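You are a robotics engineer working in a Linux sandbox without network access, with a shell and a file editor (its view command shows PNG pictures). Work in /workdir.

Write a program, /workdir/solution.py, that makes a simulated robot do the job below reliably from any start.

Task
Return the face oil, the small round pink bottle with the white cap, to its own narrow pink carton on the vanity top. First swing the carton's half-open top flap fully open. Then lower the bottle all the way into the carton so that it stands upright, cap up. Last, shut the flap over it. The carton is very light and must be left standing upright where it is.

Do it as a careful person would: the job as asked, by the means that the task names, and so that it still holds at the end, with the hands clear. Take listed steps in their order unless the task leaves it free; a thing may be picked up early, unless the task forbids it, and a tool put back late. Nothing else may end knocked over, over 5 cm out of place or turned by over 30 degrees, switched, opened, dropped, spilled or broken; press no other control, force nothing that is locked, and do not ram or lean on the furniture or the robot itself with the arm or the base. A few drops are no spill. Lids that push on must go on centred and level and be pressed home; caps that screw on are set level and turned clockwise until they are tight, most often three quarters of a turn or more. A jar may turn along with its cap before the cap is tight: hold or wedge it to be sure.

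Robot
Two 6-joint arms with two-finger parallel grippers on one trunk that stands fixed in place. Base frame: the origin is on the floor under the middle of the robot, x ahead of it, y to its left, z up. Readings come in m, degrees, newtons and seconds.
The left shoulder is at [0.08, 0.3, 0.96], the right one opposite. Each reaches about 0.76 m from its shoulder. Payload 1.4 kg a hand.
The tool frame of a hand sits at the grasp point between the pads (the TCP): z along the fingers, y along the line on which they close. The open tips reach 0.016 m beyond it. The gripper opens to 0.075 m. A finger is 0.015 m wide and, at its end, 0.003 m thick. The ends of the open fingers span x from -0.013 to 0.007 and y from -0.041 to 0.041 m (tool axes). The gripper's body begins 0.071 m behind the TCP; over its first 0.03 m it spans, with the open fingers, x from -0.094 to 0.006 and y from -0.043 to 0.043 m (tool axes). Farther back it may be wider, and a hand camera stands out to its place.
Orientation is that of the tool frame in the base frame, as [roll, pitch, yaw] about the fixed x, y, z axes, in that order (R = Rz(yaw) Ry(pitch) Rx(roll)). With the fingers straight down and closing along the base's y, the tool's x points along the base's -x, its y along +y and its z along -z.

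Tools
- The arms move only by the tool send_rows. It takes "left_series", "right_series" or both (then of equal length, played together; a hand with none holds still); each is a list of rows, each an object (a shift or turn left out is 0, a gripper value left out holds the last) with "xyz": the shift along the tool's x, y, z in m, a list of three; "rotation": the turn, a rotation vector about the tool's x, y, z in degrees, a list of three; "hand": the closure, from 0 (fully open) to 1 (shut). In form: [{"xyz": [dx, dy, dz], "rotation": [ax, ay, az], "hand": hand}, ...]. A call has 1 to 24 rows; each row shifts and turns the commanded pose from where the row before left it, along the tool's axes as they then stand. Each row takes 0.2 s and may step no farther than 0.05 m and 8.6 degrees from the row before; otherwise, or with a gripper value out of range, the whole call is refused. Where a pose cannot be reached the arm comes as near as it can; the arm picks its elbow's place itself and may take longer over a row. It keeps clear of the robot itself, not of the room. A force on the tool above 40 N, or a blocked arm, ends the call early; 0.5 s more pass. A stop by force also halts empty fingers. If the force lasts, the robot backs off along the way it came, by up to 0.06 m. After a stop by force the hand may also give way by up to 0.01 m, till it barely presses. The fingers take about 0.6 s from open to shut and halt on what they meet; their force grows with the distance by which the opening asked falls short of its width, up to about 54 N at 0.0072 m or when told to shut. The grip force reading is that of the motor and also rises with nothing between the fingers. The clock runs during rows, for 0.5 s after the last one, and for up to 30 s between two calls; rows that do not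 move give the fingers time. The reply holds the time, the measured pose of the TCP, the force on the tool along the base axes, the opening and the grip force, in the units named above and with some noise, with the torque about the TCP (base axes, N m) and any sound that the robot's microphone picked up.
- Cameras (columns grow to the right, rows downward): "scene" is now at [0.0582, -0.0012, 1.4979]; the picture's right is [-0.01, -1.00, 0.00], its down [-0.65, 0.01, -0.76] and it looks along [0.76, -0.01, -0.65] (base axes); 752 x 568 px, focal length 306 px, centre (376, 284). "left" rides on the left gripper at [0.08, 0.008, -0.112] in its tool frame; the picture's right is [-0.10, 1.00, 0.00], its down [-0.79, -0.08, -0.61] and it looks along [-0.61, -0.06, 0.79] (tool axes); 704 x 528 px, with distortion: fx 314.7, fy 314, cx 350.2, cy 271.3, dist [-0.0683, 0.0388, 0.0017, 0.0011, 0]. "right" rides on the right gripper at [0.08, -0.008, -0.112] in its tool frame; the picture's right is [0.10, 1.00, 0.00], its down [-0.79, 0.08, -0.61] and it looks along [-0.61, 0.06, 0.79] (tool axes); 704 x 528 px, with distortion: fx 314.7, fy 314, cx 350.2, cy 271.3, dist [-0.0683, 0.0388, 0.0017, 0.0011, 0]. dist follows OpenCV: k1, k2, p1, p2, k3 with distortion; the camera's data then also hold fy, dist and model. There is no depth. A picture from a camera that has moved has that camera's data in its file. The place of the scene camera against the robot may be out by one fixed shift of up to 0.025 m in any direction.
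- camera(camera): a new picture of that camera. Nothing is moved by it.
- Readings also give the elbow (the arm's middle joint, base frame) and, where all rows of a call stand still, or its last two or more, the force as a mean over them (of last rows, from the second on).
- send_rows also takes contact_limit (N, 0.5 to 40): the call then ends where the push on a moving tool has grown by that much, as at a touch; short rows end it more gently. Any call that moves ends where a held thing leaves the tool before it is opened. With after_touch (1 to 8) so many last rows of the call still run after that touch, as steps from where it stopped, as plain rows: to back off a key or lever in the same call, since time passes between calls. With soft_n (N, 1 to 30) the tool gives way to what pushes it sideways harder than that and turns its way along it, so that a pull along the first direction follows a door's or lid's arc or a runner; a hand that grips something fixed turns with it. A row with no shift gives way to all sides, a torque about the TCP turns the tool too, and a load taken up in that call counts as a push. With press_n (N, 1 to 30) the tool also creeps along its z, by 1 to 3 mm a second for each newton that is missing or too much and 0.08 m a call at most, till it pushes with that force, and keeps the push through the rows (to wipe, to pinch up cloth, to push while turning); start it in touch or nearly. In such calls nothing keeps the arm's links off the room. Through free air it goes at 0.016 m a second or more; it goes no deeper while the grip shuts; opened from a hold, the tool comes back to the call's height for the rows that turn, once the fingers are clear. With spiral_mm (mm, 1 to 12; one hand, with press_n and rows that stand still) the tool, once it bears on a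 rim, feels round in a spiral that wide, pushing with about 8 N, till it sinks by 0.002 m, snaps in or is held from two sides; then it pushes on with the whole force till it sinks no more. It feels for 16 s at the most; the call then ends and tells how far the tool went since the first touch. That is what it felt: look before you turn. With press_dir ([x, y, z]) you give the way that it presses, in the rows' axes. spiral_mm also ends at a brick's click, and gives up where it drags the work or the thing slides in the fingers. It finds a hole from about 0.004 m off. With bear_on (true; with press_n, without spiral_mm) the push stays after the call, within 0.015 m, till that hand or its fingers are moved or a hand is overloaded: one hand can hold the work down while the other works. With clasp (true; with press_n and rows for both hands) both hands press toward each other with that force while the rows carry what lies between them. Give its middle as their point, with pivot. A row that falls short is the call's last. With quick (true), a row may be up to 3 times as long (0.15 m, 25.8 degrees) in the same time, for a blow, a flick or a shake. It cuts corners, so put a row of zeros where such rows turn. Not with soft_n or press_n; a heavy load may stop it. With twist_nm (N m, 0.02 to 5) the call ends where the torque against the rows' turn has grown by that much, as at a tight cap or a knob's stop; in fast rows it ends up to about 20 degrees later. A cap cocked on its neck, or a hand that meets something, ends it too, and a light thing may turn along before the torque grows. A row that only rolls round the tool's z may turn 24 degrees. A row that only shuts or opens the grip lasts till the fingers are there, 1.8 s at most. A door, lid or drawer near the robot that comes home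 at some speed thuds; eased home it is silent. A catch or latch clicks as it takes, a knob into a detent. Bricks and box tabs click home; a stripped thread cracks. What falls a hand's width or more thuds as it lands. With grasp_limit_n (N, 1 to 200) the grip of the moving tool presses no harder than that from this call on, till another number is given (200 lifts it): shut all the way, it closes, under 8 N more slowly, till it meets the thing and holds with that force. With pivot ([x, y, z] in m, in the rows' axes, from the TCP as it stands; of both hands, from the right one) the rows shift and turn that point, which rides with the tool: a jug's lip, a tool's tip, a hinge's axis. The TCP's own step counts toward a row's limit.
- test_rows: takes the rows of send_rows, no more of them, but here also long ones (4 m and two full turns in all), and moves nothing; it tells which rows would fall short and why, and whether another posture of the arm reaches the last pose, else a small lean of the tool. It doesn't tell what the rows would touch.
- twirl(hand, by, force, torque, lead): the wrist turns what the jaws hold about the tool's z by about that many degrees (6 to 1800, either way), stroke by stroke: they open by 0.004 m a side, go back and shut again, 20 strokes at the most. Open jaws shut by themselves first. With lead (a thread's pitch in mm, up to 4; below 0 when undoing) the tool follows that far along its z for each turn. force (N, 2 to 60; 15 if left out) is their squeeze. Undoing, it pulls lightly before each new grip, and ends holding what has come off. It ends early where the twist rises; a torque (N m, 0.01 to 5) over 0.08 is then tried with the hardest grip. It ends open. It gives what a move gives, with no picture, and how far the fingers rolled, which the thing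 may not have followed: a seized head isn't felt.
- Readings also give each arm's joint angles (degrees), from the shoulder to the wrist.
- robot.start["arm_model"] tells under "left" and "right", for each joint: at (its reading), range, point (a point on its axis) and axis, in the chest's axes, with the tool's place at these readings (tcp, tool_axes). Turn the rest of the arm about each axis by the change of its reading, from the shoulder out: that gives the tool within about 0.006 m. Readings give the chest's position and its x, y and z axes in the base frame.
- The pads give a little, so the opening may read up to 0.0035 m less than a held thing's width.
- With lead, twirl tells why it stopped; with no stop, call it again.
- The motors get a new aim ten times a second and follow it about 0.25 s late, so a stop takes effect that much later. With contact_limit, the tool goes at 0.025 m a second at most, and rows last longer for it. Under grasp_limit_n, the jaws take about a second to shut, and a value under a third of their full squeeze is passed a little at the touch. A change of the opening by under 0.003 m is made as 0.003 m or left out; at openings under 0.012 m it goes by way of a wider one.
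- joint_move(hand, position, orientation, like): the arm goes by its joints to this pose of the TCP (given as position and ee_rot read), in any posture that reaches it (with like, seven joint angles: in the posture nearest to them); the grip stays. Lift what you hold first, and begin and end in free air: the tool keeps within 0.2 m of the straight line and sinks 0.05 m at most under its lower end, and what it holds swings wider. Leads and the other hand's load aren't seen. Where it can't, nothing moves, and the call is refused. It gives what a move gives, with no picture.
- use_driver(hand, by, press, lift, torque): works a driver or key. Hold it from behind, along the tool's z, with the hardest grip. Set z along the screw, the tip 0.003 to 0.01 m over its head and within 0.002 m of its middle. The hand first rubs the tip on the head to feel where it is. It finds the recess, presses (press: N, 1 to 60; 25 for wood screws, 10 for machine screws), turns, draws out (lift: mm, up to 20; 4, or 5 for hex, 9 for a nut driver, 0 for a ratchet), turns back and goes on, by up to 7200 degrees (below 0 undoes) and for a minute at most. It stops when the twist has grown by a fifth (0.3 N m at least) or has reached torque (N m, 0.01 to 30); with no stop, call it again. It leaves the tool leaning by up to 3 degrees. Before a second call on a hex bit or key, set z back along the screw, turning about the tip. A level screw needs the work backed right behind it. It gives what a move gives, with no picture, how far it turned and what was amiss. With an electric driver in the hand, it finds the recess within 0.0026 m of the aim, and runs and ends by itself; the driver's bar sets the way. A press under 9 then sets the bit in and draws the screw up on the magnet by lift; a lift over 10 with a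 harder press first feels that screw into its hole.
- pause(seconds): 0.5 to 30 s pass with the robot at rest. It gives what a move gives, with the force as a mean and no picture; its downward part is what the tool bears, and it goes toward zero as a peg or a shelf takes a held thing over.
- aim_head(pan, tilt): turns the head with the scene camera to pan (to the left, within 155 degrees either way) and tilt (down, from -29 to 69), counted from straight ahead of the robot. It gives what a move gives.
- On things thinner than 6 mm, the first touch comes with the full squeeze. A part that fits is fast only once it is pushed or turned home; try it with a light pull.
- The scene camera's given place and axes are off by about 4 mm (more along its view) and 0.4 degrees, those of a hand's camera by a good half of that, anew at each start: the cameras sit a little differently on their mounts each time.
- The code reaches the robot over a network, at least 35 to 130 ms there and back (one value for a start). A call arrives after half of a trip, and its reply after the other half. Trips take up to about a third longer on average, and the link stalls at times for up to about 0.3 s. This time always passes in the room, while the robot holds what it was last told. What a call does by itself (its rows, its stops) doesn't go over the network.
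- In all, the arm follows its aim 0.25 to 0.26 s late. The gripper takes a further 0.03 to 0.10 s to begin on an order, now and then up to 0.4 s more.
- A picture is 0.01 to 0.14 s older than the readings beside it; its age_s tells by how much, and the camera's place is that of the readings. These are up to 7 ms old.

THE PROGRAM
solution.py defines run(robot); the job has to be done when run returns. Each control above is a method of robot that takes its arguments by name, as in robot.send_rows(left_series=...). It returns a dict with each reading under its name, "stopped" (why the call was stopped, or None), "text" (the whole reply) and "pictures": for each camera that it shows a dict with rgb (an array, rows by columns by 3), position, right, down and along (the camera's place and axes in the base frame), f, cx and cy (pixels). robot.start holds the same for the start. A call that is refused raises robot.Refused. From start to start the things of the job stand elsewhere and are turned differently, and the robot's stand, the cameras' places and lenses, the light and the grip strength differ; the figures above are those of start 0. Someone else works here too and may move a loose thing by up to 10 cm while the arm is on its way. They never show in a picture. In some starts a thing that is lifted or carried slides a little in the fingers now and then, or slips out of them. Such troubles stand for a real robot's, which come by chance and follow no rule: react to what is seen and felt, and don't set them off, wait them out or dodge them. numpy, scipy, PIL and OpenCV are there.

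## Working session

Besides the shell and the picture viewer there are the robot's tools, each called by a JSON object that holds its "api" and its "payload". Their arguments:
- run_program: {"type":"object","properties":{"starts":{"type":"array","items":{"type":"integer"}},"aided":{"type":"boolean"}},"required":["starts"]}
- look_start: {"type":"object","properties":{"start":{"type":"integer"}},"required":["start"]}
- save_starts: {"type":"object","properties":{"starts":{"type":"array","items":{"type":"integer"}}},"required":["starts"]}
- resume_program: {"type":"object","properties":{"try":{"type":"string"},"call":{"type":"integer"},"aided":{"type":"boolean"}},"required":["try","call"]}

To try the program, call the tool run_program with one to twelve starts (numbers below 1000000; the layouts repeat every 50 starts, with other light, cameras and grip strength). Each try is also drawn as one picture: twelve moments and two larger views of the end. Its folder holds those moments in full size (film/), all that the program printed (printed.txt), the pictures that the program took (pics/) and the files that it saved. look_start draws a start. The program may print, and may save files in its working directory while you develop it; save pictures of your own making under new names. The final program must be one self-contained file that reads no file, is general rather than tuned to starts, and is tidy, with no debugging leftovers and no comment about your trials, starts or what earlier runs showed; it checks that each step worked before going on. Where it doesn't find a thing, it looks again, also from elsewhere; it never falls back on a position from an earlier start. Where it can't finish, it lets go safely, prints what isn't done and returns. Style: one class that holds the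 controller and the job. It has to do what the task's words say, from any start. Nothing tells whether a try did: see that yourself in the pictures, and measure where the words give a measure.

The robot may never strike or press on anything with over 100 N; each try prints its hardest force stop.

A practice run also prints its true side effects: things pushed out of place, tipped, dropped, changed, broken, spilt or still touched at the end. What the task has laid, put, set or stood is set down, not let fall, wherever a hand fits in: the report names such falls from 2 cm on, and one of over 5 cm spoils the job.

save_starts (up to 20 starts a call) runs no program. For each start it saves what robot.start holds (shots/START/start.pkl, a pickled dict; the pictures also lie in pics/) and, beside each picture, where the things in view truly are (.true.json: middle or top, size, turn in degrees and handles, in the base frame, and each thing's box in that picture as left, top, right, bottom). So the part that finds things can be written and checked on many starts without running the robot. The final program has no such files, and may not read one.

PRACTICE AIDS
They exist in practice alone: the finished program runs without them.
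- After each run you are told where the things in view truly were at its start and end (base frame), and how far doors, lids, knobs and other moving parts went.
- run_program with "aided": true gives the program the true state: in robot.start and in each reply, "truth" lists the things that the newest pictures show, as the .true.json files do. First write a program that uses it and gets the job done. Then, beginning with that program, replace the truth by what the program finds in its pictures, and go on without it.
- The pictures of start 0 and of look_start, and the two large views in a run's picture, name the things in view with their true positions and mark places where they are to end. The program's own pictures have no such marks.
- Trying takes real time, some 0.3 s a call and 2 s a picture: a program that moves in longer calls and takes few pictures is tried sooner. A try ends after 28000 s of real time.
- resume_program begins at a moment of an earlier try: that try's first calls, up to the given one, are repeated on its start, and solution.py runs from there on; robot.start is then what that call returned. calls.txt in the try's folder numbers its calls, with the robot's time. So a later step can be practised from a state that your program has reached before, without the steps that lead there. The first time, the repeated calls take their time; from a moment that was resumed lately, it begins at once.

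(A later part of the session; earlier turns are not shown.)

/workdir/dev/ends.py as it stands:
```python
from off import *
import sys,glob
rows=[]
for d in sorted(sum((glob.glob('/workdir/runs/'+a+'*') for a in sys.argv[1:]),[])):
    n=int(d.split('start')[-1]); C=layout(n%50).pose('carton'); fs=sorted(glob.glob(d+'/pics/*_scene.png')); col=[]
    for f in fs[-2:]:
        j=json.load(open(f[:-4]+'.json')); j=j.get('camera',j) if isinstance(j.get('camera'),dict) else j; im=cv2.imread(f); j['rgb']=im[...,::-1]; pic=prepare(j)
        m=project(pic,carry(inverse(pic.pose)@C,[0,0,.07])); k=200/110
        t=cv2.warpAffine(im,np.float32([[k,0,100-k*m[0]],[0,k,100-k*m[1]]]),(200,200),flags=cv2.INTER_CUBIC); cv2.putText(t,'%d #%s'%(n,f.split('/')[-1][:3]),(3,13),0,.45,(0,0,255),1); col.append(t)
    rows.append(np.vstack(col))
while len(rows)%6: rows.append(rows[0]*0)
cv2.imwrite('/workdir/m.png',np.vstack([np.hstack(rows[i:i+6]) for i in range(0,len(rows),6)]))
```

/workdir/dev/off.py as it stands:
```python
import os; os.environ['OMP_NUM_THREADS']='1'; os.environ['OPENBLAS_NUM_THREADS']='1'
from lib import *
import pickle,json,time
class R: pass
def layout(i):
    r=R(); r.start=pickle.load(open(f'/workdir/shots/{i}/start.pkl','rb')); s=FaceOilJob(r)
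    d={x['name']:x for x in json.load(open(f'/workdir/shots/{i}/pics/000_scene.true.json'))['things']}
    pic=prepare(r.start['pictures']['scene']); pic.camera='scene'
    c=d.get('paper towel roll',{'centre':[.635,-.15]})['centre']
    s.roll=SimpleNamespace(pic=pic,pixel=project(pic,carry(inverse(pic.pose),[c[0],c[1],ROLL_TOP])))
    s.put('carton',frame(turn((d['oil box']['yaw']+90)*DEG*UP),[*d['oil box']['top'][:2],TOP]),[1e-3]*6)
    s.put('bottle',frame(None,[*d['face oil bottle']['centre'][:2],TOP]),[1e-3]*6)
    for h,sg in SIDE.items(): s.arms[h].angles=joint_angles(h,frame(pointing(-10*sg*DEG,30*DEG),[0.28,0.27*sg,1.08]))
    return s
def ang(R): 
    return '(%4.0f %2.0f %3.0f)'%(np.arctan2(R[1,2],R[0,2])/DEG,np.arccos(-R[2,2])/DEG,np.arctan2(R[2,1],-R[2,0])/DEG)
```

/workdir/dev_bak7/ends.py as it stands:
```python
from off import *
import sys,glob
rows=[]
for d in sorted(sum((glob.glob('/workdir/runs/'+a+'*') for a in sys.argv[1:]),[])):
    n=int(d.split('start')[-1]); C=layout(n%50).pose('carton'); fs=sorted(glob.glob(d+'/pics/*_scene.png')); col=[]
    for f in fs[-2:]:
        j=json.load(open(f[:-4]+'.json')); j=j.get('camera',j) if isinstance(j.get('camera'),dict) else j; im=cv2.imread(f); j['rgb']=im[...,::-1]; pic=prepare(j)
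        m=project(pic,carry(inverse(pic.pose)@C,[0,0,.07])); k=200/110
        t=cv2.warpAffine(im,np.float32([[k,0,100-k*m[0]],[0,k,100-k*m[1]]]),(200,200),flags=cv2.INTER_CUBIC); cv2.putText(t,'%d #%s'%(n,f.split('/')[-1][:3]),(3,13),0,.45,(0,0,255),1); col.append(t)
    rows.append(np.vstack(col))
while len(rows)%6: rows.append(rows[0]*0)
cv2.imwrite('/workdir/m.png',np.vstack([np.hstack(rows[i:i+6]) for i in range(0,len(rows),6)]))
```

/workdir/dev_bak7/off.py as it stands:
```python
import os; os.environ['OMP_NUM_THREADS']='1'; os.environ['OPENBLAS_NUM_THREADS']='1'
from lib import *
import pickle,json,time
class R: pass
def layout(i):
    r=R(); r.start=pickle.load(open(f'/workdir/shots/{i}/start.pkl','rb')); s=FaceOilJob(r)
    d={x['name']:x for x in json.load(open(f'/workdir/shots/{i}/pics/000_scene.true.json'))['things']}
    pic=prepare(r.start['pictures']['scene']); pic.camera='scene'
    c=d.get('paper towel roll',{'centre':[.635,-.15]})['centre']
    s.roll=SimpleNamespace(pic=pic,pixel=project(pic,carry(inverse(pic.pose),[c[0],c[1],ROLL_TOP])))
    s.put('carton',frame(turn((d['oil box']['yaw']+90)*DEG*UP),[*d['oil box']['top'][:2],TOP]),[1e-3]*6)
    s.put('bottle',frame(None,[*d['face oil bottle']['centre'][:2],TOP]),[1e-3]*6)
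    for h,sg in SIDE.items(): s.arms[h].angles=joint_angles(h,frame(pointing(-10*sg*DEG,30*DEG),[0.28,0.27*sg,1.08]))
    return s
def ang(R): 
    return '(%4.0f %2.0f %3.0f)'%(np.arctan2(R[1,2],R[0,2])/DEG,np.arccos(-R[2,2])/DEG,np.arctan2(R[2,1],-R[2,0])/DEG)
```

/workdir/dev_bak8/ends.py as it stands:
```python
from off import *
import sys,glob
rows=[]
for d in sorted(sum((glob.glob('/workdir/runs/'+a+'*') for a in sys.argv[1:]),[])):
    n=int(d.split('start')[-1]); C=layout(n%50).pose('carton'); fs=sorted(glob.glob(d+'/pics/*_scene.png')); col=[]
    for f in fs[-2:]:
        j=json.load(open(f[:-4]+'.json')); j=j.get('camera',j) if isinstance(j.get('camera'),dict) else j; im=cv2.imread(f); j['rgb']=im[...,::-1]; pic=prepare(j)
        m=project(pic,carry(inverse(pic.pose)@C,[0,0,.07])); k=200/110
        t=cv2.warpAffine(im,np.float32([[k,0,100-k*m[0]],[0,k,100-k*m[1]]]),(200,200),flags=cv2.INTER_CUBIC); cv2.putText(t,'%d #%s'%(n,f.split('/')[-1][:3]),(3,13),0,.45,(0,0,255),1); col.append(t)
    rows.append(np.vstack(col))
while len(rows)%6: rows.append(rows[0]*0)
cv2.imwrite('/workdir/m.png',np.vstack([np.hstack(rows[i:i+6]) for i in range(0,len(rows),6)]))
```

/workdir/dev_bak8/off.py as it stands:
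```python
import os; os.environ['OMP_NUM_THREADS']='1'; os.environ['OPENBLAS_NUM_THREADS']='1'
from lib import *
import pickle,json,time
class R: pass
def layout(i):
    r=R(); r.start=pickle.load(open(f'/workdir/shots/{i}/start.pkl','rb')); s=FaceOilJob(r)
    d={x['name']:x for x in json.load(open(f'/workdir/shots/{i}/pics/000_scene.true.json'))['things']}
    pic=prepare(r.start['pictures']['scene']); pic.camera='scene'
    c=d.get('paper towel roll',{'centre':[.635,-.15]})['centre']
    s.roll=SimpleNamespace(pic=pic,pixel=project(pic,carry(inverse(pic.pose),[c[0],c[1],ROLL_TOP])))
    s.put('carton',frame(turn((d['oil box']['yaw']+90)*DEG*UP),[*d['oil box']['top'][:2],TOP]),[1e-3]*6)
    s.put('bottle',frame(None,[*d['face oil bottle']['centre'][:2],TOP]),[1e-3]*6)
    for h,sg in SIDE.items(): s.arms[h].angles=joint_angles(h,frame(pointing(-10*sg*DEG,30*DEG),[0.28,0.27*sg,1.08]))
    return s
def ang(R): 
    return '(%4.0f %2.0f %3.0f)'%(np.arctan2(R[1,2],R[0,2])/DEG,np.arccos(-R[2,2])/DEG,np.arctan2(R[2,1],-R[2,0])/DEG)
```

{"api": "run_program", "payload": {"starts": [349,346,336,333,319,302]}}

```text
start 349: the program ran to its end; ended at 294 s after 172 calls; force stops 0; side effects: none; picture: runs/041_start349/film.png
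truly, at the start (base frame, m): face oil box flap middle [0.512, -0.034, 1.009], turned to 45.0 degrees (shut 0.0, open 160.0); face oil bottle middle [0.584, 0.088, 0.922], turned 141.0 degrees; oil box top [0.508, -0.032, 0.882], turned -113.0 degrees; mirror cord middle [0.441, -0.417, 0.887]; mirror light knob middle [0.509, -0.315, 0.918], turned to 0.0 degrees (shut 0.0, open 90.0); makeup mirror middle [0.538, -0.358, 1.03], turned -146.0 degrees; tissue box middle [0.466, -0.53, 0.936], turned -90.0 degrees; right vanity drawer middle [0.572, -0.333, 0.752], slid to 0.0 (shut 0.0, open 0.36); mirror plug middle [0.592, -0.451, 0.888], turned -108.0 degrees; face oil box middle [0.508, -0.032, 0.936], turned -113.0 degrees; cat toy pack middle [0.556, -0.538, 0.964], turned -98.0 degrees; catnip tube middle [0.6, -0.503, 0.938], turned -120.0 degrees; face oil cap middle [0.584, 0.088, 0.971], turned 141.0 degrees; rose mist bottle middle [0.664, -0.342, 0.933], turned -125.0 degrees; paper towel roll middle [0.635, -0.2, 1.021], turned 110.0 degrees; makeup mirror head middle [0.538, -0.358, 1.173], turned to 37.0 degrees (shut -20.0, open 200.0)
truly, at the end (base frame, m): face oil box flap middle [0.506, -0.031, 0.991], turned to -0.0 degrees (shut 0.0, open 160.0); oil box top [0.509, -0.032, 0.882], turned -111.0 degrees; mirror light knob middle [0.509, -0.315, 0.918], turned to 0.0 degrees (shut 0.0, open 90.0); makeup mirror head middle [0.538, -0.358, 1.173], turned to 37.0 degrees (shut -20.0, open 200.0); mirror cord middle [0.441, -0.417, 0.887]; makeup mirror middle [0.538, -0.358, 1.03], turned -146.0 degrees; night light switch middle [0.384, -0.561, 1.178], slid to 0.0 (shut 0.0, open 0.01); tissue box middle [0.466, -0.53, 0.936], turned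 -90.0 degrees; night light middle [0.379, -0.582, 1.218], turned 180.0 degrees; face oil box middle [0.509, -0.032, 0.936], turned -111.0 degrees; paper towel roll middle [0.635, -0.2, 1.021], turned 110.0 degrees; rose mist cap middle [0.664, -0.342, 0.992], turned -125.0 degrees; catnip cap middle [0.6, -0.503, 0.994], turned -120.0 degrees; mirror plug middle [0.592, -0.451, 0.888], turned -108.0 degrees; rose mist bottle middle [0.664, -0.342, 0.933], turned -125.0 degrees; cat toy pack middle [0.556, -0.538, 0.964], turned -98.0 degrees
truly, parts that move: face oil box flap turns from 0 (shut) to 160 (open) degrees: 45 at the start, -0 to 160 on the way, -0 at the end; mirror light knob turns from 0 (shut) to 90 (open) degrees: 0 at the start, 0 to 0 on the way, 0 at the end; right vanity drawer slides from 0 (shut) to 360 (open) mm: 0 at the start, 0 to 0 on the way, 0 at the end; makeup mirror head turns from -20 (shut) to 200 (open) degrees: 37 at the start, 37 to 37 on the way, 37 at the end; pink lotion spray button slides from 0 (shut) to 5 (open) mm: -0 at the start, -0 to -0 on the way, -0 at the end; black body mist spray button slides from 0 (shut) to 5 (open) mm: -0 at the start, -0 to -0 on the way, -0 at the end; night light switch slides from 0 (shut) to 10 (open) mm: 0 at the start, 0 to 0 on the way, 0 at the end; hair mist spray button slides from 0 (shut) to 5 (open) mm: -0 at the start, -0 to -0 on the way, -0 at the end
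Done.

start 346: the program ran to its end; ended at 405 s after 212 calls; force stops 0; side effects: none; picture: runs/041_start346/film.png
truly, at the start (base frame, m): face oil box flap middle [0.642, -0.093, 1.009], turned to 45.0 degrees (shut 0.0, open 160.0); face oil bottle middle [0.426, 0.016, 0.922], turned 179.0 degrees; oil box top [0.642, -0.097, 0.882], turned 4.0 degrees; mirror light knob middle [0.509, -0.415, 0.918], turned to 0.0 degrees (shut 0.0, open 90.0); mirror cord middle [0.441, -0.517, 0.887]; makeup mirror middle [0.538, -0.458, 1.03], turned -146.0 degrees; face oil cap middle [0.426, 0.016, 0.971], turned 179.0 degrees; right vanity drawer middle [0.572, -0.433, 0.752], slid to 0.0 (shut 0.0, open 0.36); paper towel roll middle [0.635, -0.3, 1.021], turned 110.0 degrees; tissue box middle [0.466, -0.63, 0.936], turned -90.0 degrees; mirror plug middle [0.592, -0.551, 0.888], turned -108.0 degrees; rose mist bottle middle [0.664, -0.442, 0.933], turned -125.0 degrees; pink lotion bottle middle [0.688, -0.214, 0.937], turned -96.0 degrees; face oil box middle [0.642, -0.097, 0.936], turned 4.0 degrees; rose mist cap middle [0.664, -0.442, 0.992], turned -125.0 degrees; makeup mirror head middle [0.538, -0.458, 1.173], turned to 37.0 degrees (shut -20.0, open 200.0)
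truly, at the end (base frame, m): face oil box flap middle [0.642, -0.1, 0.991], turned to -0.0 degrees (shut 0.0, open 160.0); oil box top [0.642, -0.097, 0.882], turned 2.0 degrees; mirror light knob middle [0.509, -0.415, 0.918], turned to 0.0 degrees (shut 0.0, open 90.0); makeup mirror head middle [0.538, -0.458, 1.173], turned to 37.0 degrees (shut -20.0, open 200.0); mirror cord middle [0.441, -0.517, 0.887]; makeup mirror middle [0.538, -0.458, 1.03], turned -146.0 degrees; paper towel roll middle [0.635, -0.3, 1.021], turned 110.0 degrees; tissue box middle [0.466, -0.63, 0.936], turned -90.0 degrees; pink lotion spray button middle [0.688, -0.214, 1.006], slid to -0.0 (shut 0.0, open 0.005); pink lotion cap middle [0.688, -0.214, 0.998], turned -96.0 degrees; rose mist cap middle [0.664, -0.442, 0.992], turned -125.0 degrees; face oil box middle [0.642, -0.097, 0.936], turned 2.0 degrees
truly, parts that move: face oil box flap turns from 0 (shut) to 160 (open) degrees: 45 at the start, -0 to 160 on the way, -0 at the end; mirror light knob turns from 0 (shut) to 90 (open) degrees: 0 at the start, 0 to 0 on the way, 0 at the end; right vanity drawer slides from 0 (shut) to 360 (open) mm: 0 at the start, 0 to 0 on the way, 0 at the end; makeup mirror head turns from -20 (shut) to 200 (open) degrees: 37 at the start, 37 to 37 on the way, 37 at the end; pink lotion spray button slides from 0 (shut) to 5 (open) mm: -0 at the start, -0 to -0 on the way, -0 at the end; black body mist spray button slides from 0 (shut) to 5 (open) mm: -0 at the start, -0 to -0 on the way, -0 at the end; hair mist spray button slides from 0 (shut) to 5 (open) mm: -0 at the start, -0 to -0 on the way, -0 at the end
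Done.

start 336: the program ran to its end; ended at 317 s after 178 calls; force stops 0; side effects: none; picture: runs/041_start336/film.png
truly, at the start (base frame, m): face oil box flap middle [0.588, -0.083, 1.009], turned to 45.0 degrees (shut 0.0, open 160.0); face oil bottle middle [0.594, 0.025, 0.922], turned 39.0 degrees; oil box top [0.585, -0.081, 0.882], turned -122.0 degrees; mirror cord middle [0.441, -0.417, 0.887]; mirror light knob middle [0.509, -0.315, 0.918], turned to 0.0 degrees (shut 0.0, open 90.0); makeup mirror middle [0.538, -0.358, 1.03], turned -146.0 degrees; tissue box middle [0.466, -0.53, 0.936], turned -90.0 degrees; right vanity drawer middle [0.572, -0.333, 0.752], slid to 0.0 (shut 0.0, open 0.36); mirror plug middle [0.592, -0.451, 0.888], turned -108.0 degrees; cat toy pack middle [0.556, -0.538, 0.964], turned -98.0 degrees; face oil box middle [0.585, -0.081, 0.936], turned -122.0 degrees; catnip tube middle [0.6, -0.503, 0.938], turned -120.0 degrees; rose mist bottle middle [0.664, -0.342, 0.933], turned -125.0 degrees; paper towel roll middle [0.635, -0.2, 1.021], turned 110.0 degrees; makeup mirror head middle [0.538, -0.358, 1.173], turned to 37.0 degrees (shut -20.0, open 200.0); eye wash box middle [0.706, -0.308, 0.936], turned -95.0 degrees
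truly, at the end (base frame, m): face oil box flap middle [0.583, -0.08, 0.991], turned to -0.0 degrees (shut 0.0, open 160.0); oil box top [0.586, -0.081, 0.882], turned -121.0 degrees; mirror light knob middle [0.509, -0.315, 0.918], turned to 0.0 degrees (shut 0.0, open 90.0); makeup mirror head middle [0.538, -0.358, 1.173], turned to 37.0 degrees (shut -20.0, open 200.0); mirror cord middle [0.441, -0.417, 0.887]; makeup mirror middle [0.538, -0.358, 1.03], turned -146.0 degrees; tissue box middle [0.466, -0.53, 0.936], turned -90.0 degrees; paper towel roll middle [0.635, -0.2, 1.021], turned 110.0 degrees; face oil box middle [0.586, -0.081, 0.936], turned -121.0 degrees; rose mist cap middle [0.664, -0.342, 0.992], turned -125.0 degrees; catnip cap middle [0.6, -0.503, 0.994], turned -120.0 degrees; mirror plug middle [0.592, -0.451, 0.888], turned -108.0 degrees; cat toy pack middle [0.556, -0.538, 0.964], turned -98.0 degrees; rose mist bottle middle [0.664, -0.342, 0.933], turned -125.0 degrees; catnip tube middle [0.6, -0.503, 0.938], turned -120.0 degrees; eye wash box flap middle [0.703, -0.308, 0.991], turned to -0.0 degrees (shut 0.0, open 160.0)
truly, parts that move: face oil box flap turns from 0 (shut) to 160 (open) degrees: 45 at the start, -0 to 160 on the way, -0 at the end; mirror light knob turns from 0 (shut) to 90 (open) degrees: 0 at the start, 0 to 0 on the way, 0 at the end; right vanity drawer slides from 0 (shut) to 360 (open) mm: 0 at the start, 0 to 0 on the way, 0 at the end; makeup mirror head turns from -20 (shut) to 200 (open) degrees: 37 at the start, 37 to 37 on the way, 37 at the end; night light switch slides from 0 (shut) to 10 (open) mm: 0 at the start, 0 to 0 on the way, 0 at the end; pink lotion spray button slides from 0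 (shut) to 5 (open) mm: -0 at the start, -0 to -0 on the way, -0 at the end; black body mist spray button slides from 0 (shut) to 5 (open) mm: -0 at the start, -0 to -0 on the way, -0 at the end; eye wash box flap turns from 0 (shut) to 160 (open) degrees: -0 at the start, -0 to -0 on the way, -0 at the end
Done.

start 333: the program ran to its end; ended at 440 s after 211 calls; force stops 0; side effects: none; picture: runs/041_start333/film.png
truly, at the start (base frame, m): face oil box flap middle [0.616, 0.047, 1.009], turned to 45.0 degrees (shut 0.0, open 160.0); face oil bottle middle [0.542, -0.038, 0.922], turned 138.0 degrees; oil box top [0.619, 0.045, 0.882], turned 54.0 degrees; mirror light knob middle [0.509, -0.415, 0.918], turned to 0.0 degrees (shut 0.0, open 90.0); mirror cord middle [0.441, -0.517, 0.887]; makeup mirror middle [0.538, -0.458, 1.03], turned -146.0 degrees; right vanity drawer middle [0.572, -0.433, 0.752], slid to 0.0 (shut 0.0, open 0.36); paper towel roll middle [0.635, -0.3, 1.021], turned 110.0 degrees; face oil cap middle [0.542, -0.038, 0.971], turned 138.0 degrees; tissue box middle [0.466, -0.63, 0.936], turned -90.0 degrees; mirror plug middle [0.592, -0.551, 0.888], turned -108.0 degrees; rose mist bottle middle [0.664, -0.442, 0.933], turned -125.0 degrees; pink lotion bottle middle [0.688, -0.214, 0.937], turned -96.0 degrees; rose mist cap middle [0.664, -0.442, 0.992], turned -125.0 degrees; makeup mirror head middle [0.538, -0.458, 1.173], turned to 37.0 degrees (shut -20.0, open 200.0); pink lotion cap middle [0.688, -0.214, 0.998], turned -96.0 degrees
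truly, at the end (base frame, m): face oil box flap middle [0.623, 0.044, 0.991], turned to -0.0 degrees (shut 0.0, open 160.0); oil box top [0.62, 0.046, 0.882], turned 51.0 degrees; mirror light knob middle [0.509, -0.415, 0.918], turned to 0.0 degrees (shut 0.0, open 90.0); makeup mirror head middle [0.538, -0.458, 1.173], turned to 37.0 degrees (shut -20.0, open 200.0); paper towel roll middle [0.635, -0.3, 1.021], turned 110.0 degrees; mirror cord middle [0.441, -0.517, 0.887]; makeup mirror middle [0.538, -0.458, 1.03], turned -146.0 degrees; pink lotion spray button middle [0.688, -0.214, 1.006], slid to -0.0 (shut 0.0, open 0.005); pink lotion cap middle [0.688, -0.214, 0.998], turned -96.0 degrees; rose mist cap middle [0.664, -0.442, 0.992], turned -125.0 degrees; pink lotion bottle middle [0.688, -0.214, 0.937], turned -96.0 degrees; tissue box middle [0.466, -0.63, 0.936], turned -90.0 degrees; rose mist bottle middle [0.664, -0.442, 0.933], turned -125.0 degrees; eye wash box flap middle [0.703, -0.408, 0.991], turned to -0.0 degrees (shut 0.0, open 160.0)
truly, parts that move: face oil box flap turns from 0 (shut) to 160 (open) degrees: 45 at the start, -0 to 160 on the way, -0 at the end; mirror light knob turns from 0 (shut) to 90 (open) degrees: 0 at the start, 0 to 0 on the way, 0 at the end; right vanity drawer slides from 0 (shut) to 360 (open) mm: 0 at the start, 0 to 0 on the way, 0 at the end; makeup mirror head turns from -20 (shut) to 200 (open) degrees: 37 at the start, 37 to 37 on the way, 37 at the end; pink lotion spray button slides from 0 (shut) to 5 (open) mm: -0 at the start, -0 to -0 on the way, -0 at the end; black body mist spray button slides from 0 (shut) to 5 (open) mm: -0 at the start, -0 to -0 on the way, -0 at the end; cold tap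 lever turns from 0 (shut) to 75 (open) degrees: 0 at the start, 0 to 0 on the way, 0 at the end; hot tap lever turns from 0 (shut) to 75 (open) degrees: 0 at the start, 0 to 0 on the way, 0 at the end
Done.

start 319: the program ran to its end; ended at 463 s after 241 calls; force stops 0; side effects: none; picture: runs/041_start319/film.png
truly, at the start (base frame, m): face oil box flap middle [0.532, 0.057, 1.009], turned to 45.0 degrees (shut 0.0, open 160.0); face oil bottle middle [0.464, 0.136, 0.922], turned -83.0 degrees; oil box top [0.535, 0.055, 0.882], turned 50.0 degrees; mirror cord middle [0.441, -0.417, 0.887]; mirror light knob middle [0.509, -0.315, 0.918], turned to 0.0 degrees (shut 0.0, open 90.0); makeup mirror middle [0.538, -0.358, 1.03], turned -146.0 degrees; face oil cap middle [0.464, 0.136, 0.971], turned -84.0 degrees; tissue box middle [0.466, -0.53, 0.936], turned -90.0 degrees; right vanity drawer middle [0.572, -0.333, 0.752], slid to 0.0 (shut 0.0, open 0.36); mirror plug middle [0.592, -0.451, 0.888], turned -108.0 degrees; face oil box middle [0.535, 0.055, 0.936], turned 50.0 degrees; cat toy pack middle [0.556, -0.538, 0.964], turned -98.0 degrees; catnip tube middle [0.6, -0.503, 0.938], turned -120.0 degrees; rose mist bottle middle [0.664, -0.342, 0.933], turned -125.0 degrees; paper towel roll middle [0.635, -0.2, 1.021], turned 110.0 degrees; makeup mirror head middle [0.538, -0.358, 1.173], turned to 37.0 degrees (shut -20.0, open 200.0)
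truly, at the end (base frame, m): face oil box flap middle [0.537, 0.052, 0.991], turned to -0.0 degrees (shut 0.0, open 160.0); oil box top [0.535, 0.054, 0.882], turned 50.0 degrees; mirror light knob middle [0.509, -0.315, 0.918], turned to 0.0 degrees (shut 0.0, open 90.0); makeup mirror head middle [0.538, -0.358, 1.173], turned to 37.0 degrees (shut -20.0, open 200.0); mirror cord middle [0.441, -0.417, 0.887]; makeup mirror middle [0.538, -0.358, 1.03], turned -146.0 degrees; night light switch middle [0.384, -0.561, 1.178], slid to 0.0 (shut 0.0, open 0.01); tissue box middle [0.466, -0.53, 0.936], turned -90.0 degrees; paper towel roll middle [0.635, -0.2, 1.021], turned 110.0 degrees; night light middle [0.379, -0.582, 1.218], turned 180.0 degrees; face oil box middle [0.535, 0.054, 0.936], turned 50.0 degrees; rose mist cap middle [0.664, -0.342, 0.992], turned -125.0 degrees; catnip cap middle [0.6, -0.503, 0.994], turned -120.0 degrees; mirror plug middle [0.592, -0.451, 0.888], turned -108.0 degrees; rose mist bottle middle [0.664, -0.342, 0.933], turned -125.0 degrees; cat toy pack middle [0.556, -0.538, 0.964], turned -98.0 degrees
truly, parts that move: face oil box flap turns from 0 (shut) to 160 (open) degrees: 45 at the start, -0 to 160 on the way, -0 at the end; mirror light knob turns from 0 (shut) to 90 (open) degrees: 0 at the start, 0 to 0 on the way, 0 at the end; right vanity drawer slides from 0 (shut) to 360 (open) mm: 0 at the start, 0 to 0 on the way, 0 at the end; makeup mirror head turns from -20 (shut) to 200 (open) degrees: 37 at the start, 37 to 37 on the way, 37 at the end; pink lotion spray button slides from 0 (shut) to 5 (open) mm: -0 at the start, -0 to -0 on the way, -0 at the end; black body mist spray button slides from 0 (shut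) to 5 (open) mm: -0 at the start, -0 to -0 on the way, -0 at the end; night light switch slides from 0 (shut) to 10 (open) mm: 0 at the start, 0 to 0 on the way, 0 at the end; cold tap lever turns from 0 (shut) to 75 (open) degrees: 0 at the start, 0 to 0 on the way, 0 at the end
Done.

start 302: the program ran to its end; ended at 316 s after 170 calls; force stops 0; side effects: none; picture: runs/041_start302/film.png
truly, at the start (base frame, m): face oil box flap middle [0.535, 0.043, 1.009], turned to 45.0 degrees (shut 0.0, open 160.0); face oil bottle middle [0.585, 0.109, 0.922], turned 94.0 degrees; oil box top [0.532, 0.041, 0.882], turned -56.0 degrees; mirror cord middle [0.441, -0.417, 0.887]; mirror light knob middle [0.509, -0.315, 0.918], turned to 0.0 degrees (shut 0.0, open 90.0); makeup mirror middle [0.538, -0.358, 1.03], turned -146.0 degrees; tissue box middle [0.466, -0.53, 0.936], turned -90.0 degrees; right vanity drawer middle [0.572, -0.333, 0.752], slid to 0.0 (shut 0.0, open 0.36); mirror plug middle [0.592, -0.451, 0.888], turned -108.0 degrees; cat toy pack middle [0.556, -0.538, 0.964], turned -98.0 degrees; face oil box middle [0.532, 0.041, 0.936], turned -56.0 degrees; face oil cap middle [0.585, 0.109, 0.971], turned 94.0 degrees; catnip tube middle [0.6, -0.503, 0.938], turned -120.0 degrees; rose mist bottle middle [0.664, -0.342, 0.933], turned -125.0 degrees; paper towel roll middle [0.635, -0.2, 1.021], turned 110.0 degrees; makeup mirror head middle [0.538, -0.358, 1.173], turned to 37.0 degrees (shut -20.0, open 200.0)
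truly, at the end (base frame, m): face oil box flap middle [0.53, 0.039, 0.991], turned to -0.0 degrees (shut 0.0, open 160.0); oil box top [0.532, 0.041, 0.882], turned -57.0 degrees; mirror light knob middle [0.509, -0.315, 0.918], turned to 0.0 degrees (shut 0.0, open 90.0); makeup mirror head middle [0.538, -0.358, 1.173], turned to 37.0 degrees (shut -20.0, open 200.0); mirror cord middle [0.441, -0.417, 0.887]; makeup mirror middle [0.538, -0.358, 1.03], turned -146.0 degrees; night light switch middle [0.384, -0.561, 1.178], slid to 0.0 (shut 0.0, open 0.01); tissue box middle [0.466, -0.53, 0.936], turned -90.0 degrees; night light middle [0.379, -0.582, 1.218], turned 180.0 degrees; paper towel roll middle [0.635, -0.2, 1.021], turned 110.0 degrees; face oil box middle [0.532, 0.041, 0.936], turned -57.0 degrees; rose mist cap middle [0.664, -0.342, 0.992], turned -125.0 degrees; catnip cap middle [0.6, -0.503, 0.994], turned -120.0 degrees; mirror plug middle [0.592, -0.451, 0.888], turned -108.0 degrees; rose mist bottle middle [0.664, -0.342, 0.933], turned -125.0 degrees; cat toy pack middle [0.556, -0.538, 0.964], turned -98.0 degrees
truly, parts that move: face oil box flap turns from 0 (shut) to 160 (open) degrees: 45 at the start, -0 to 160 on the way, -0 at the end; mirror light knob turns from 0 (shut) to 90 (open) degrees: 0 at the start, 0 to 0 on the way, 0 at the end; right vanity drawer slides from 0 (shut) to 360 (open) mm: 0 at the start, 0 to 0 on the way, 0 at the end; makeup mirror head turns from -20 (shut) to 200 (open) degrees: 37 at the start, 37 to 37 on the way, 37 at the end; pink lotion spray button slides from 0 (shut) to 5 (open) mm: -0 at the start, -0 to -0 on the way, -0 at the end; night light switch slides from 0 (shut) to 10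 (open) mm: 0 at the start, 0 to 0 on the way, 0 at the end; black body mist spray button slides from 0 (shut) to 5 (open) mm: -0 at the start, -0 to -0 on the way, -0 at the end; hair mist spray button slides from 0 (shut) to 5 (open) mm: -0 at the start, -0 to -0 on the way, -0 at the end
Done.
```

```bash
cd /workdir/dev; python3 ends.py 041
```

```text
(no output)
```

View /workdir/m.png

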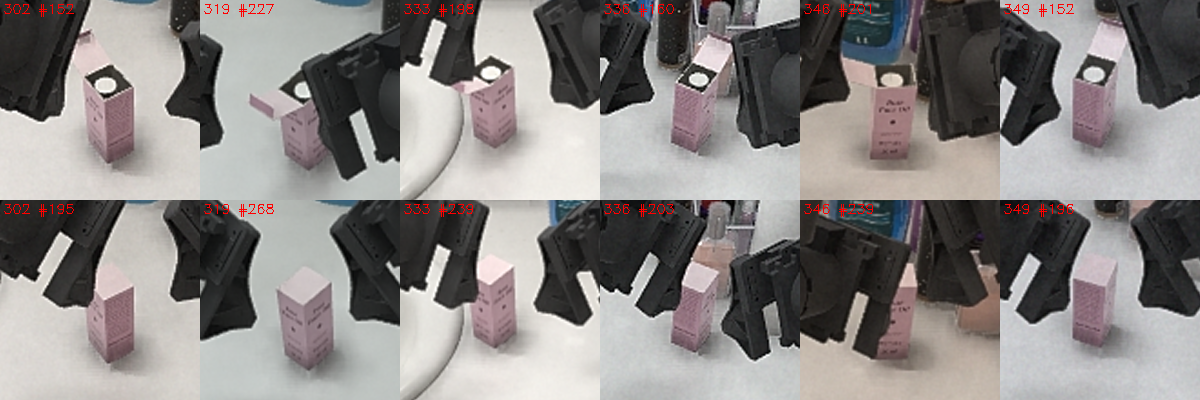

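{"api": "run_program", "payload": {"starts": [340,347,313,328,344,305]}}

```text
start 340: the program ran to its end; ended at 496 s after 260 calls; force stops 0; side effects: none; picture: runs/042_start340/film.png
truly, at the start (base frame, m): face oil box flap middle [0.59, -0.111, 1.009], turned to 45.0 degrees (shut 0.0, open 160.0); face oil bottle middle [0.624, -0.038, 0.922], turned 11.0 degrees; oil box top [0.592, -0.114, 0.882], turned 29.0 degrees; mirror cord middle [0.441, -0.467, 0.887]; makeup mirror middle [0.538, -0.408, 1.03], turned -146.0 degrees; right vanity drawer middle [0.572, -0.383, 0.752], slid to 0.0 (shut 0.0, open 0.36); tissue box middle [0.466, -0.58, 0.936], turned -90.0 degrees; face oil box middle [0.592, -0.114, 0.936], turned 29.0 degrees; mirror plug middle [0.592, -0.501, 0.888], turned -108.0 degrees; paper towel roll middle [0.635, -0.25, 1.021], turned 110.0 degrees; rose mist bottle middle [0.664, -0.392, 0.933], turned -125.0 degrees; cat toy pack middle [0.556, -0.588, 0.964], turned -98.0 degrees; rose mist cap middle [0.664, -0.392, 0.992], turned -125.0 degrees; makeup mirror head middle [0.538, -0.408, 1.173], turned to 37.0 degrees (shut -20.0, open 200.0); catnip tube middle [0.6, -0.553, 0.938], turned -120.0 degrees; eye wash box middle [0.706, -0.358, 0.936], turned -95.0 degrees
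truly, at the end (base frame, m): face oil box flap middle [0.593, -0.119, 0.991], turned to -0.0 degrees (shut 0.0, open 160.0); oil box top [0.591, -0.116, 0.882], turned 30.0 degrees; mirror light knob middle [0.509, -0.365, 0.918], turned to 0.0 degrees (shut 0.0, open 90.0); makeup mirror head middle [0.538, -0.408, 1.173], turned to 37.0 degrees (shut -20.0, open 200.0); mirror cord middle [0.441, -0.467, 0.887]; makeup mirror middle [0.538, -0.408, 1.03], turned -146.0 degrees; paper towel roll middle [0.635, -0.25, 1.021], turned 110.0 degrees; night light switch middle [0.384, -0.611, 1.178], slid to 0.0 (shut 0.0, open 0.01); face oil box middle [0.591, -0.116, 0.936], turned 30.0 degrees; tissue box middle [0.466, -0.58, 0.936], turned -90.0 degrees; night light middle [0.379, -0.632, 1.218], turned 180.0 degrees; rose mist cap middle [0.664, -0.392, 0.992], turned -125.0 degrees; pink lotion spray button middle [0.688, -0.164, 1.006], slid to -0.0 (shut 0.0, open 0.005); pink lotion cap middle [0.688, -0.164, 0.998], turned -96.0 degrees; rose mist bottle middle [0.664, -0.392, 0.933], turned -125.0 degrees; mirror plug middle [0.592, -0.501, 0.888], turned -108.0 degrees
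truly, parts that move: face oil box flap turns from 0 (shut) to 160 (open) degrees: 45 at the start, -0 to 160 on the way, -0 at the end; right vanity drawer slides from 0 (shut) to 360 (open) mm: 0 at the start, 0 to 0 on the way, 0 at the end; makeup mirror head turns from -20 (shut) to 200 (open) degrees: 37 at the start, 37 to 37 on the way, 37 at the end; night light switch slides from 0 (shut) to 10 (open) mm: 0 at the start, 0 to 0 on the way, 0 at the end; pink lotion spray button slides from 0 (shut) to 5 (open) mm: -0 at the start, -0 to -0 on the way, -0 at the end; eye wash box flap turns from 0 (shut) to 160 (open) degrees: -0 at the start, -0 to -0 on the way, -0 at the end; black body mist spray button slides from 0 (shut) to 5 (open) mm: -0 at the start, -0 to -0 on the way, -0 at the end; mirror light knob turns from 0 (shut) to 90 (open) degrees: 0 at the start, 0 to 0 on the way, 0 at the end
Done.

start 347: the program ran to its end; ended at 496 s after 252 calls; force stops 0; side effects: none; picture: runs/042_start347/film.png
truly, at the start (base frame, m): face oil box flap middle [0.577, 0.096, 1.009], turned to 45.0 degrees (shut 0.0, open 160.0); face oil bottle middle [0.5, 0.064, 0.922], turned 5.0 degrees; oil box top [0.58, 0.094, 0.882], turned 57.0 degrees; mirror cord middle [0.391, -0.367, 0.887]; mirror light knob middle [0.459, -0.265, 0.918], turned to 0.0 degrees (shut 0.0, open 90.0); makeup mirror middle [0.488, -0.308, 1.03], turned -146.0 degrees; right vanity drawer middle [0.522, -0.283, 0.752], slid to 0.0 (shut 0.0, open 0.36); tissue box middle [0.416, -0.48, 0.936], turned -90.0 degrees; mirror plug middle [0.542, -0.401, 0.888], turned -108.0 degrees; face oil cap middle [0.5, 0.064, 0.971], turned 5.0 degrees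; rose mist bottle middle [0.614, -0.292, 0.933], turned -125.0 degrees; cat toy pack middle [0.506, -0.488, 0.964], turned -98.0 degrees; catnip tube middle [0.55, -0.453, 0.938], turned -120.0 degrees; paper towel roll middle [0.585, -0.15, 1.021], turned 110.0 degrees; rose mist cap middle [0.614, -0.292, 0.992], turned -125.0 degrees; face oil box middle [0.58, 0.094, 0.936], turned 57.0 degrees
truly, at the end (base frame, m): face oil box flap middle [0.583, 0.09, 0.991], turned to -0.0 degrees (shut 0.0, open 160.0); oil box top [0.58, 0.092, 0.882], turned 58.0 degrees; makeup mirror head middle [0.488, -0.308, 1.173], turned to 37.0 degrees (shut -20.0, open 200.0); mirror light knob middle [0.459, -0.265, 0.918], turned to 0.0 degrees (shut 0.0, open 90.0); mirror cord middle [0.391, -0.367, 0.887]; makeup mirror middle [0.488, -0.308, 1.03], turned -146.0 degrees; tissue box middle [0.416, -0.48, 0.936], turned -90.0 degrees; paper towel roll middle [0.585, -0.15, 1.021], turned 110.0 degrees; catnip cap middle [0.55, -0.453, 0.994], turned -120.0 degrees; rose mist cap middle [0.614, -0.292, 0.992], turned -125.0 degrees; mirror plug middle [0.542, -0.401, 0.888], turned -108.0 degrees; cat toy pack middle [0.506, -0.488, 0.964], turned -98.0 degrees; catnip tube middle [0.55, -0.453, 0.938], turned -120.0 degrees; rose mist bottle middle [0.614, -0.292, 0.933], turned -125.0 degrees; micellar water cap middle [0.6, -0.455, 1.0], turned -120.0 degrees; face oil box middle [0.58, 0.092, 0.936], turned 58.0 degrees
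truly, parts that move: face oil box flap turns from 0 (shut) to 160 (open) degrees: 45 at the start, -0 to 160 on the way, -0 at the end; mirror light knob turns from 0 (shut) to 90 (open) degrees: 0 at the start, 0 to 0 on the way, 0 at the end; right vanity drawer slides from 0 (shut) to 360 (open) mm: 0 at the start, 0 to 0 on the way, 0 at the end; makeup mirror head turns from -20 (shut) to 200 (open) degrees: 37 at the start, 37 to 37 on the way, 37 at the end; black body mist spray button slides from 0 (shut) to 5 (open) mm: -0 at the start, -0 to -0 on the way, -0 at the end; pink lotion spray button slides from 0 (shut) to 5 (open) mm: -0 at the start, -0 to -0 on the way, -0 at the end; hair mist spray button slides from 0 (shut) to 5 (open) mm: -0 at the start, -0 to -0 on the way, -0 at the end; night light switch slides from 0 (shut) to 10 (open) mm: 0 at the start, 0 to 0 on the way, 0 at the end
Done.

start 313: the program ran to its end; ended at 405 s after 209 calls; force stops 0; side effects: none; picture: runs/042_start313/film.png
truly, at the start (base frame, m): face oil box flap middle [0.578, 0.018, 1.009], turned to 45.0 degrees (shut 0.0, open 160.0); face oil bottle middle [0.575, -0.063, 0.922], turned -10.0 degrees; oil box top [0.581, 0.015, 0.882], turned 49.0 degrees; mirror light knob middle [0.459, -0.465, 0.918], turned to 0.0 degrees (shut 0.0, open 90.0); makeup mirror middle [0.488, -0.508, 1.03], turned -146.0 degrees; mirror cord middle [0.391, -0.567, 0.887]; right vanity drawer middle [0.522, -0.483, 0.752], slid to 0.0 (shut 0.0, open 0.36); paper towel roll middle [0.585, -0.35, 1.021], turned 110.0 degrees; pink lotion bottle middle [0.638, -0.264, 0.937], turned -96.0 degrees; pink lotion cap middle [0.638, -0.264,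 0.998], turned -96.0 degrees; pink lotion spray button middle [0.638, -0.264, 1.006], slid to -0.0 (shut 0.0, open 0.005); rose mist bottle middle [0.614, -0.492, 0.933], turned -125.0 degrees; face oil cap middle [0.575, -0.063, 0.971], turned -11.0 degrees; rose mist cap middle [0.614, -0.492, 0.992], turned -125.0 degrees; eye wash box middle [0.656, -0.458, 0.936], turned -95.0 degrees; face oil box middle [0.581, 0.015, 0.936], turned 49.0 degrees
truly, at the end (base frame, m): face oil box flap middle [0.585, 0.014, 0.991], turned to -0.0 degrees (shut 0.0, open 160.0); oil box top [0.582, 0.016, 0.882], turned 54.0 degrees; mirror light knob middle [0.459, -0.465, 0.918], turned to 0.0 degrees (shut 0.0, open 90.0); makeup mirror head middle [0.488, -0.508, 1.173], turned to 37.0 degrees (shut -20.0, open 200.0); paper towel roll middle [0.585, -0.35, 1.021], turned 110.0 degrees; makeup mirror middle [0.488, -0.508, 1.03], turned -146.0 degrees; mirror cord middle [0.391, -0.567, 0.887]; pink lotion spray button middle [0.638, -0.264, 1.006], slid to -0.0 (shut 0.0, open 0.005); pink lotion cap middle [0.638, -0.264, 0.998], turned -96.0 degrees; pink lotion bottle middle [0.638, -0.264, 0.937], turned -96.0 degrees; face oil box middle [0.582, 0.016, 0.936], turned 54.0 degrees; rose mist cap middle [0.614, -0.492, 0.992], turned -125.0 degrees; black body mist cap middle [0.693, -0.21, 1.062], turned -102.0 degrees; black body mist spray button middle [0.693, -0.21, 1.068], slid to -0.0 (shut 0.0, open 0.005); eye wash box flap middle [0.653, -0.458, 0.991], turned to -0.0 degrees (shut 0.0, open 160.0); rose mist bottle middle [0.614, -0.492, 0.933], turned -125.0 degrees
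truly, parts that move: face oil box flap turns from 0 (shut) to 160 (open) degrees: 45 at the start, -0 to 160 on the way, -0 at the end; mirror light knob turns from 0 (shut) to 90 (open) degrees: 0 at the start, 0 to 0 on the way, 0 at the end; right vanity drawer slides from 0 (shut) to 360 (open) mm: 0 at the start, 0 to 0 on the way, 0 at the end; pink lotion spray button slides from 0 (shut) to 5 (open) mm: -0 at the start, -0 to -0 on the way, -0 at the end; eye wash box flap turns from 0 (shut) to 160 (open) degrees: -0 at the start, -0 to -0 on the way, -0 at the end; makeup mirror head turns from -20 (shut) to 200 (open) degrees: 37 at the start, 37 to 37 on the way, 37 at the end; black body mist spray button slides from 0 (shut) to 5 (open) mm: -0 at the start, -0 to -0 on the way, -0 at the end; cold tap lever turns from 0 (shut) to 75 (open) degrees: 0 at the start, 0 to 0 on the way, 0 at the end
Done.

start 328: the program ran to its end; ended at 509 s after 248 calls; force stops 0; side effects: none; picture: runs/042_start328/film.png
truly, at the start (base frame, m): face oil box flap middle [0.593, -0.004, 1.009], turned to 45.0 degrees (shut 0.0, open 160.0); face oil bottle middle [0.454, 0.051, 0.922], turned -59.0 degrees; oil box top [0.597, -0.006, 0.882], turned 66.0 degrees; mirror cord middle [0.391, -0.417, 0.887]; makeup mirror middle [0.488, -0.358, 1.03], turned -146.0 degrees; right vanity drawer middle [0.522, -0.333, 0.752], slid to 0.0 (shut 0.0, open 0.36); face oil cap middle [0.454, 0.051, 0.971], turned -59.0 degrees; tissue box middle [0.416, -0.53, 0.936], turned -90.0 degrees; mirror plug middle [0.542, -0.451, 0.888], turned -108.0 degrees; paper towel roll middle [0.585, -0.2, 1.021], turned 110.0 degrees; rose mist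 bottle middle [0.614, -0.342, 0.933], turned -125.0 degrees; rose mist cap middle [0.614, -0.342, 0.992], turned -125.0 degrees; cat toy pack middle [0.506, -0.538, 0.964], turned -98.0 degrees; makeup mirror head middle [0.488, -0.358, 1.173], turned to 37.0 degrees (shut -20.0, open 200.0); catnip tube middle [0.55, -0.503, 0.938], turned -120.0 degrees; eye wash box middle [0.656, -0.308, 0.936], turned -95.0 degrees
truly, at the end (base frame, m): face oil box flap middle [0.601, -0.005, 0.991], turned to -0.0 degrees (shut 0.0, open 160.0); oil box top [0.598, -0.003, 0.882], turned 60.0 degrees; makeup mirror head middle [0.488, -0.358, 1.173], turned to 37.0 degrees (shut -20.0, open 200.0); mirror light knob middle [0.459, -0.315, 0.918], turned to 0.0 degrees (shut 0.0, open 90.0); mirror cord middle [0.391, -0.417, 0.887]; makeup mirror middle [0.488, -0.358, 1.03], turned -146.0 degrees; paper towel roll middle [0.585, -0.2, 1.021], turned 110.0 degrees; tissue box middle [0.416, -0.53, 0.936], turned -90.0 degrees; rose mist cap middle [0.614, -0.342, 0.992], turned -125.0 degrees; catnip cap middle [0.55, -0.503, 0.994], turned -120.0 degrees; mirror plug middle [0.542, -0.451, 0.888], turned -108.0 degrees; rose mist bottle middle [0.614, -0.342, 0.933], turned -125.0 degrees; catnip tube middle [0.55, -0.503, 0.938], turned -120.0 degrees; cat toy pack middle [0.506, -0.538, 0.964], turned -98.0 degrees; eye wash box flap middle [0.653, -0.308, 0.991], turned to -0.0 degrees (shut 0.0, open 160.0); pink lotion spray button middle [0.638, -0.114, 1.006], slid to -0.0 (shut 0.0, open 0.005)
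truly, parts that move: face oil box flap turns from 0 (shut) to 160 (open) degrees: 45 at the start, -0 to 159 on the way, -0 at the end; right vanity drawer slides from 0 (shut) to 360 (open) mm: 0 at the start, 0 to 0 on the way, 0 at the end; makeup mirror head turns from -20 (shut) to 200 (open) degrees: 37 at the start, 37 to 37 on the way, 37 at the end; night light switch slides from 0 (shut) to 10 (open) mm: 0 at the start, 0 to 0 on the way, 0 at the end; eye wash box flap turns from 0 (shut) to 160 (open) degrees: -0 at the start, -0 to -0 on the way, -0 at the end; mirror light knob turns from 0 (shut) to 90 (open) degrees: 0 at the start, 0 to 0 on the way, 0 at the end; black body mist spray button slides from 0 (shut) to 5 (open) mm: -0 at the start, -0 to -0 on the way, -0 at the end; pink lotion spray button slides from 0 (shut) to 5 (open) mm: -0 at the start, -0 to -0 on the way, -0 at the end
Done.

start 344: the program ran to its end; ended at 493 s after 236 calls; force stops 0; side effects: none; picture: runs/042_start344/film.png
truly, at the start (base frame, m): face oil box flap middle [0.568, -0.077, 1.009], turned to 45.0 degrees (shut 0.0, open 160.0); face oil bottle middle [0.559, 0.079, 0.922], turned -155.0 degrees; oil box top [0.572, -0.077, 0.882], turned 90.0 degrees; mirror light knob middle [0.509, -0.415, 0.918], turned to 0.0 degrees (shut 0.0, open 90.0); mirror cord middle [0.441, -0.517, 0.887]; makeup mirror middle [0.538, -0.458, 1.03], turned -146.0 degrees; right vanity drawer middle [0.572, -0.433, 0.752], slid to 0.0 (shut 0.0, open 0.36); face oil cap middle [0.559, 0.079, 0.971], turned -155.0 degrees; face oil box middle [0.572, -0.077, 0.936], turned 90.0 degrees; paper towel roll middle [0.635, -0.3, 1.021],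 turned 110.0 degrees; tissue box middle [0.466, -0.63, 0.936], turned -90.0 degrees; mirror plug middle [0.592, -0.551, 0.888], turned -108.0 degrees; rose mist bottle middle [0.664, -0.442, 0.933], turned -125.0 degrees; pink lotion bottle middle [0.688, -0.214, 0.937], turned -96.0 degrees; rose mist cap middle [0.664, -0.442, 0.992], turned -125.0 degrees; makeup mirror head middle [0.538, -0.458, 1.173], turned to 37.0 degrees (shut -20.0, open 200.0)
truly, at the end (base frame, m): face oil box flap middle [0.577, -0.078, 0.991], turned to -0.0 degrees (shut 0.0, open 160.0); oil box top [0.574, -0.078, 0.882], turned 89.0 degrees; mirror light knob middle [0.509, -0.415, 0.918], turned to 0.0 degrees (shut 0.0, open 90.0); makeup mirror head middle [0.538, -0.458, 1.173], turned to 37.0 degrees (shut -20.0, open 200.0); mirror cord middle [0.441, -0.517, 0.887]; makeup mirror middle [0.538, -0.458, 1.03], turned -146.0 degrees; paper towel roll middle [0.635, -0.3, 1.021], turned 110.0 degrees; face oil box middle [0.574, -0.078, 0.936], turned 89.0 degrees; pink lotion spray button middle [0.688, -0.214, 1.006], slid to -0.0 (shut 0.0, open 0.005); pink lotion cap middle [0.688, -0.214, 0.998], turned -96.0 degrees; tissue box middle [0.466, -0.63, 0.936], turned -90.0 degrees; rose mist cap middle [0.664, -0.442, 0.992], turned -125.0 degrees; night light middle [0.379, -0.682, 1.218], turned 180.0 degrees; pink lotion bottle middle [0.688, -0.214, 0.937], turned -96.0 degrees
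truly, parts that move: face oil box flap turns from 0 (shut) to 160 (open) degrees: 45 at the start, -0 to 160 on the way, -0 at the end; mirror light knob turns from 0 (shut) to 90 (open) degrees: 0 at the start, 0 to 0 on the way, 0 at the end; right vanity drawer slides from 0 (shut) to 360 (open) mm: 0 at the start, 0 to 0 on the way, 0 at the end; makeup mirror head turns from -20 (shut) to 200 (open) degrees: 37 at the start, 37 to 37 on the way, 37 at the end; pink lotion spray button slides from 0 (shut) to 5 (open) mm: -0 at the start, -0 to -0 on the way, -0 at the end; black body mist spray button slides from 0 (shut) to 5 (open) mm: -0 at the start, -0 to -0 on the way, -0 at the end; hair mist spray button slides from 0 (shut) to 5 (open) mm: -0 at the start, -0 to -0 on the way, -0 at the end; cold tap lever turns from 0 (shut) to 75 (open) degrees: 0 at the start, 0 to 0 on the way, 0 at the end
Done.

start 305: the program ran to its end; ended at 289 s after 164 calls; force stops 0; side effects: none; picture: runs/042_start305/film.png
truly, at the start (base frame, m): face oil box flap middle [0.584, -0.018, 1.009], turned to 45.0 degrees (shut 0.0, open 160.0); face oil bottle middle [0.506, -0.014, 0.922], turned -100.0 degrees; oil box top [0.583, -0.014, 0.882], turned -158.0 degrees; mirror cord middle [0.491, -0.467, 0.887]; makeup mirror middle [0.588, -0.408, 1.03], turned -146.0 degrees; right vanity drawer middle [0.622, -0.383, 0.752], slid to 0.0 (shut 0.0, open 0.36); tissue box middle [0.516, -0.58, 0.936], turned -90.0 degrees; mirror plug middle [0.642, -0.501, 0.888], turned -108.0 degrees; face oil cap middle [0.506, -0.014, 0.971], turned -100.0 degrees; paper towel roll middle [0.685, -0.25, 1.021], turned 110.0 degrees; rose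 mist bottle middle [0.714, -0.392, 0.933], turned -125.0 degrees; face oil box middle [0.583, -0.014, 0.936], turned -158.0 degrees; rose mist cap middle [0.714, -0.392, 0.992], turned -125.0 degrees; cat toy pack middle [0.606, -0.588, 0.964], turned -98.0 degrees; catnip tube middle [0.65, -0.553, 0.938], turned -120.0 degrees; makeup mirror head middle [0.588, -0.408, 1.173], turned to 37.0 degrees (shut -20.0, open 200.0)
truly, at the end (base frame, m): face oil box flap middle [0.583, -0.011, 0.991], turned to -0.0 degrees (shut 0.0, open 160.0); oil box top [0.584, -0.014, 0.882], turned -158.0 degrees; mirror light knob middle [0.559, -0.365, 0.918], turned to 0.0 degrees (shut 0.0, open 90.0); mirror cord middle [0.491, -0.467, 0.887]; makeup mirror head middle [0.588, -0.408, 1.173], turned to 37.0 degrees (shut -20.0, open 200.0); makeup mirror middle [0.588, -0.408, 1.03], turned -146.0 degrees; paper towel roll middle [0.685, -0.25, 1.021], turned 110.0 degrees; tissue box middle [0.516, -0.58, 0.936], turned -90.0 degrees; face oil box middle [0.584, -0.014, 0.936], turned -158.0 degrees
truly, parts that move: face oil box flap turns from 0 (shut) to 160 (open) degrees: 45 at the start, -0 to 160 on the way, -0 at the end; right vanity drawer slides from 0 (shut) to 360 (open) mm: 0 at the start, 0 to 0 on the way, 0 at the end; makeup mirror head turns from -20 (shut) to 200 (open) degrees: 37 at the start, 37 to 37 on the way, 37 at the end; mirror light knob turns from 0 (shut) to 90 (open) degrees: 0 at the start, 0 to 0 on the way, 0 at the end; black body mist spray button slides from 0 (shut) to 5 (open) mm: -0 at the start, -0 to -0 on the way, -0 at the end; pink lotion spray button slides from 0 (shut) to 5 (open) mm: -0 at the start, -0 to -0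 on the way, -0 at the end; hair mist spray button slides from 0 (shut) to 5 (open) mm: -0 at the start, -0 to -0 on the way, -0 at the end; night light switch slides from 0 (shut) to 10 (open) mm: 0 at the start, 0 to 0 on the way, 0 at the end
Done.
```

```bash
cd /workdir/dev; python3 ends.py 042; md5sum ../solution.py; cat ../runs/04[12]_*/printed.txt | sort | uniq -c
```

```text
eb20c98ea9213f79462dbe83ae3150e8  ../solution.py
     12 Done.
```

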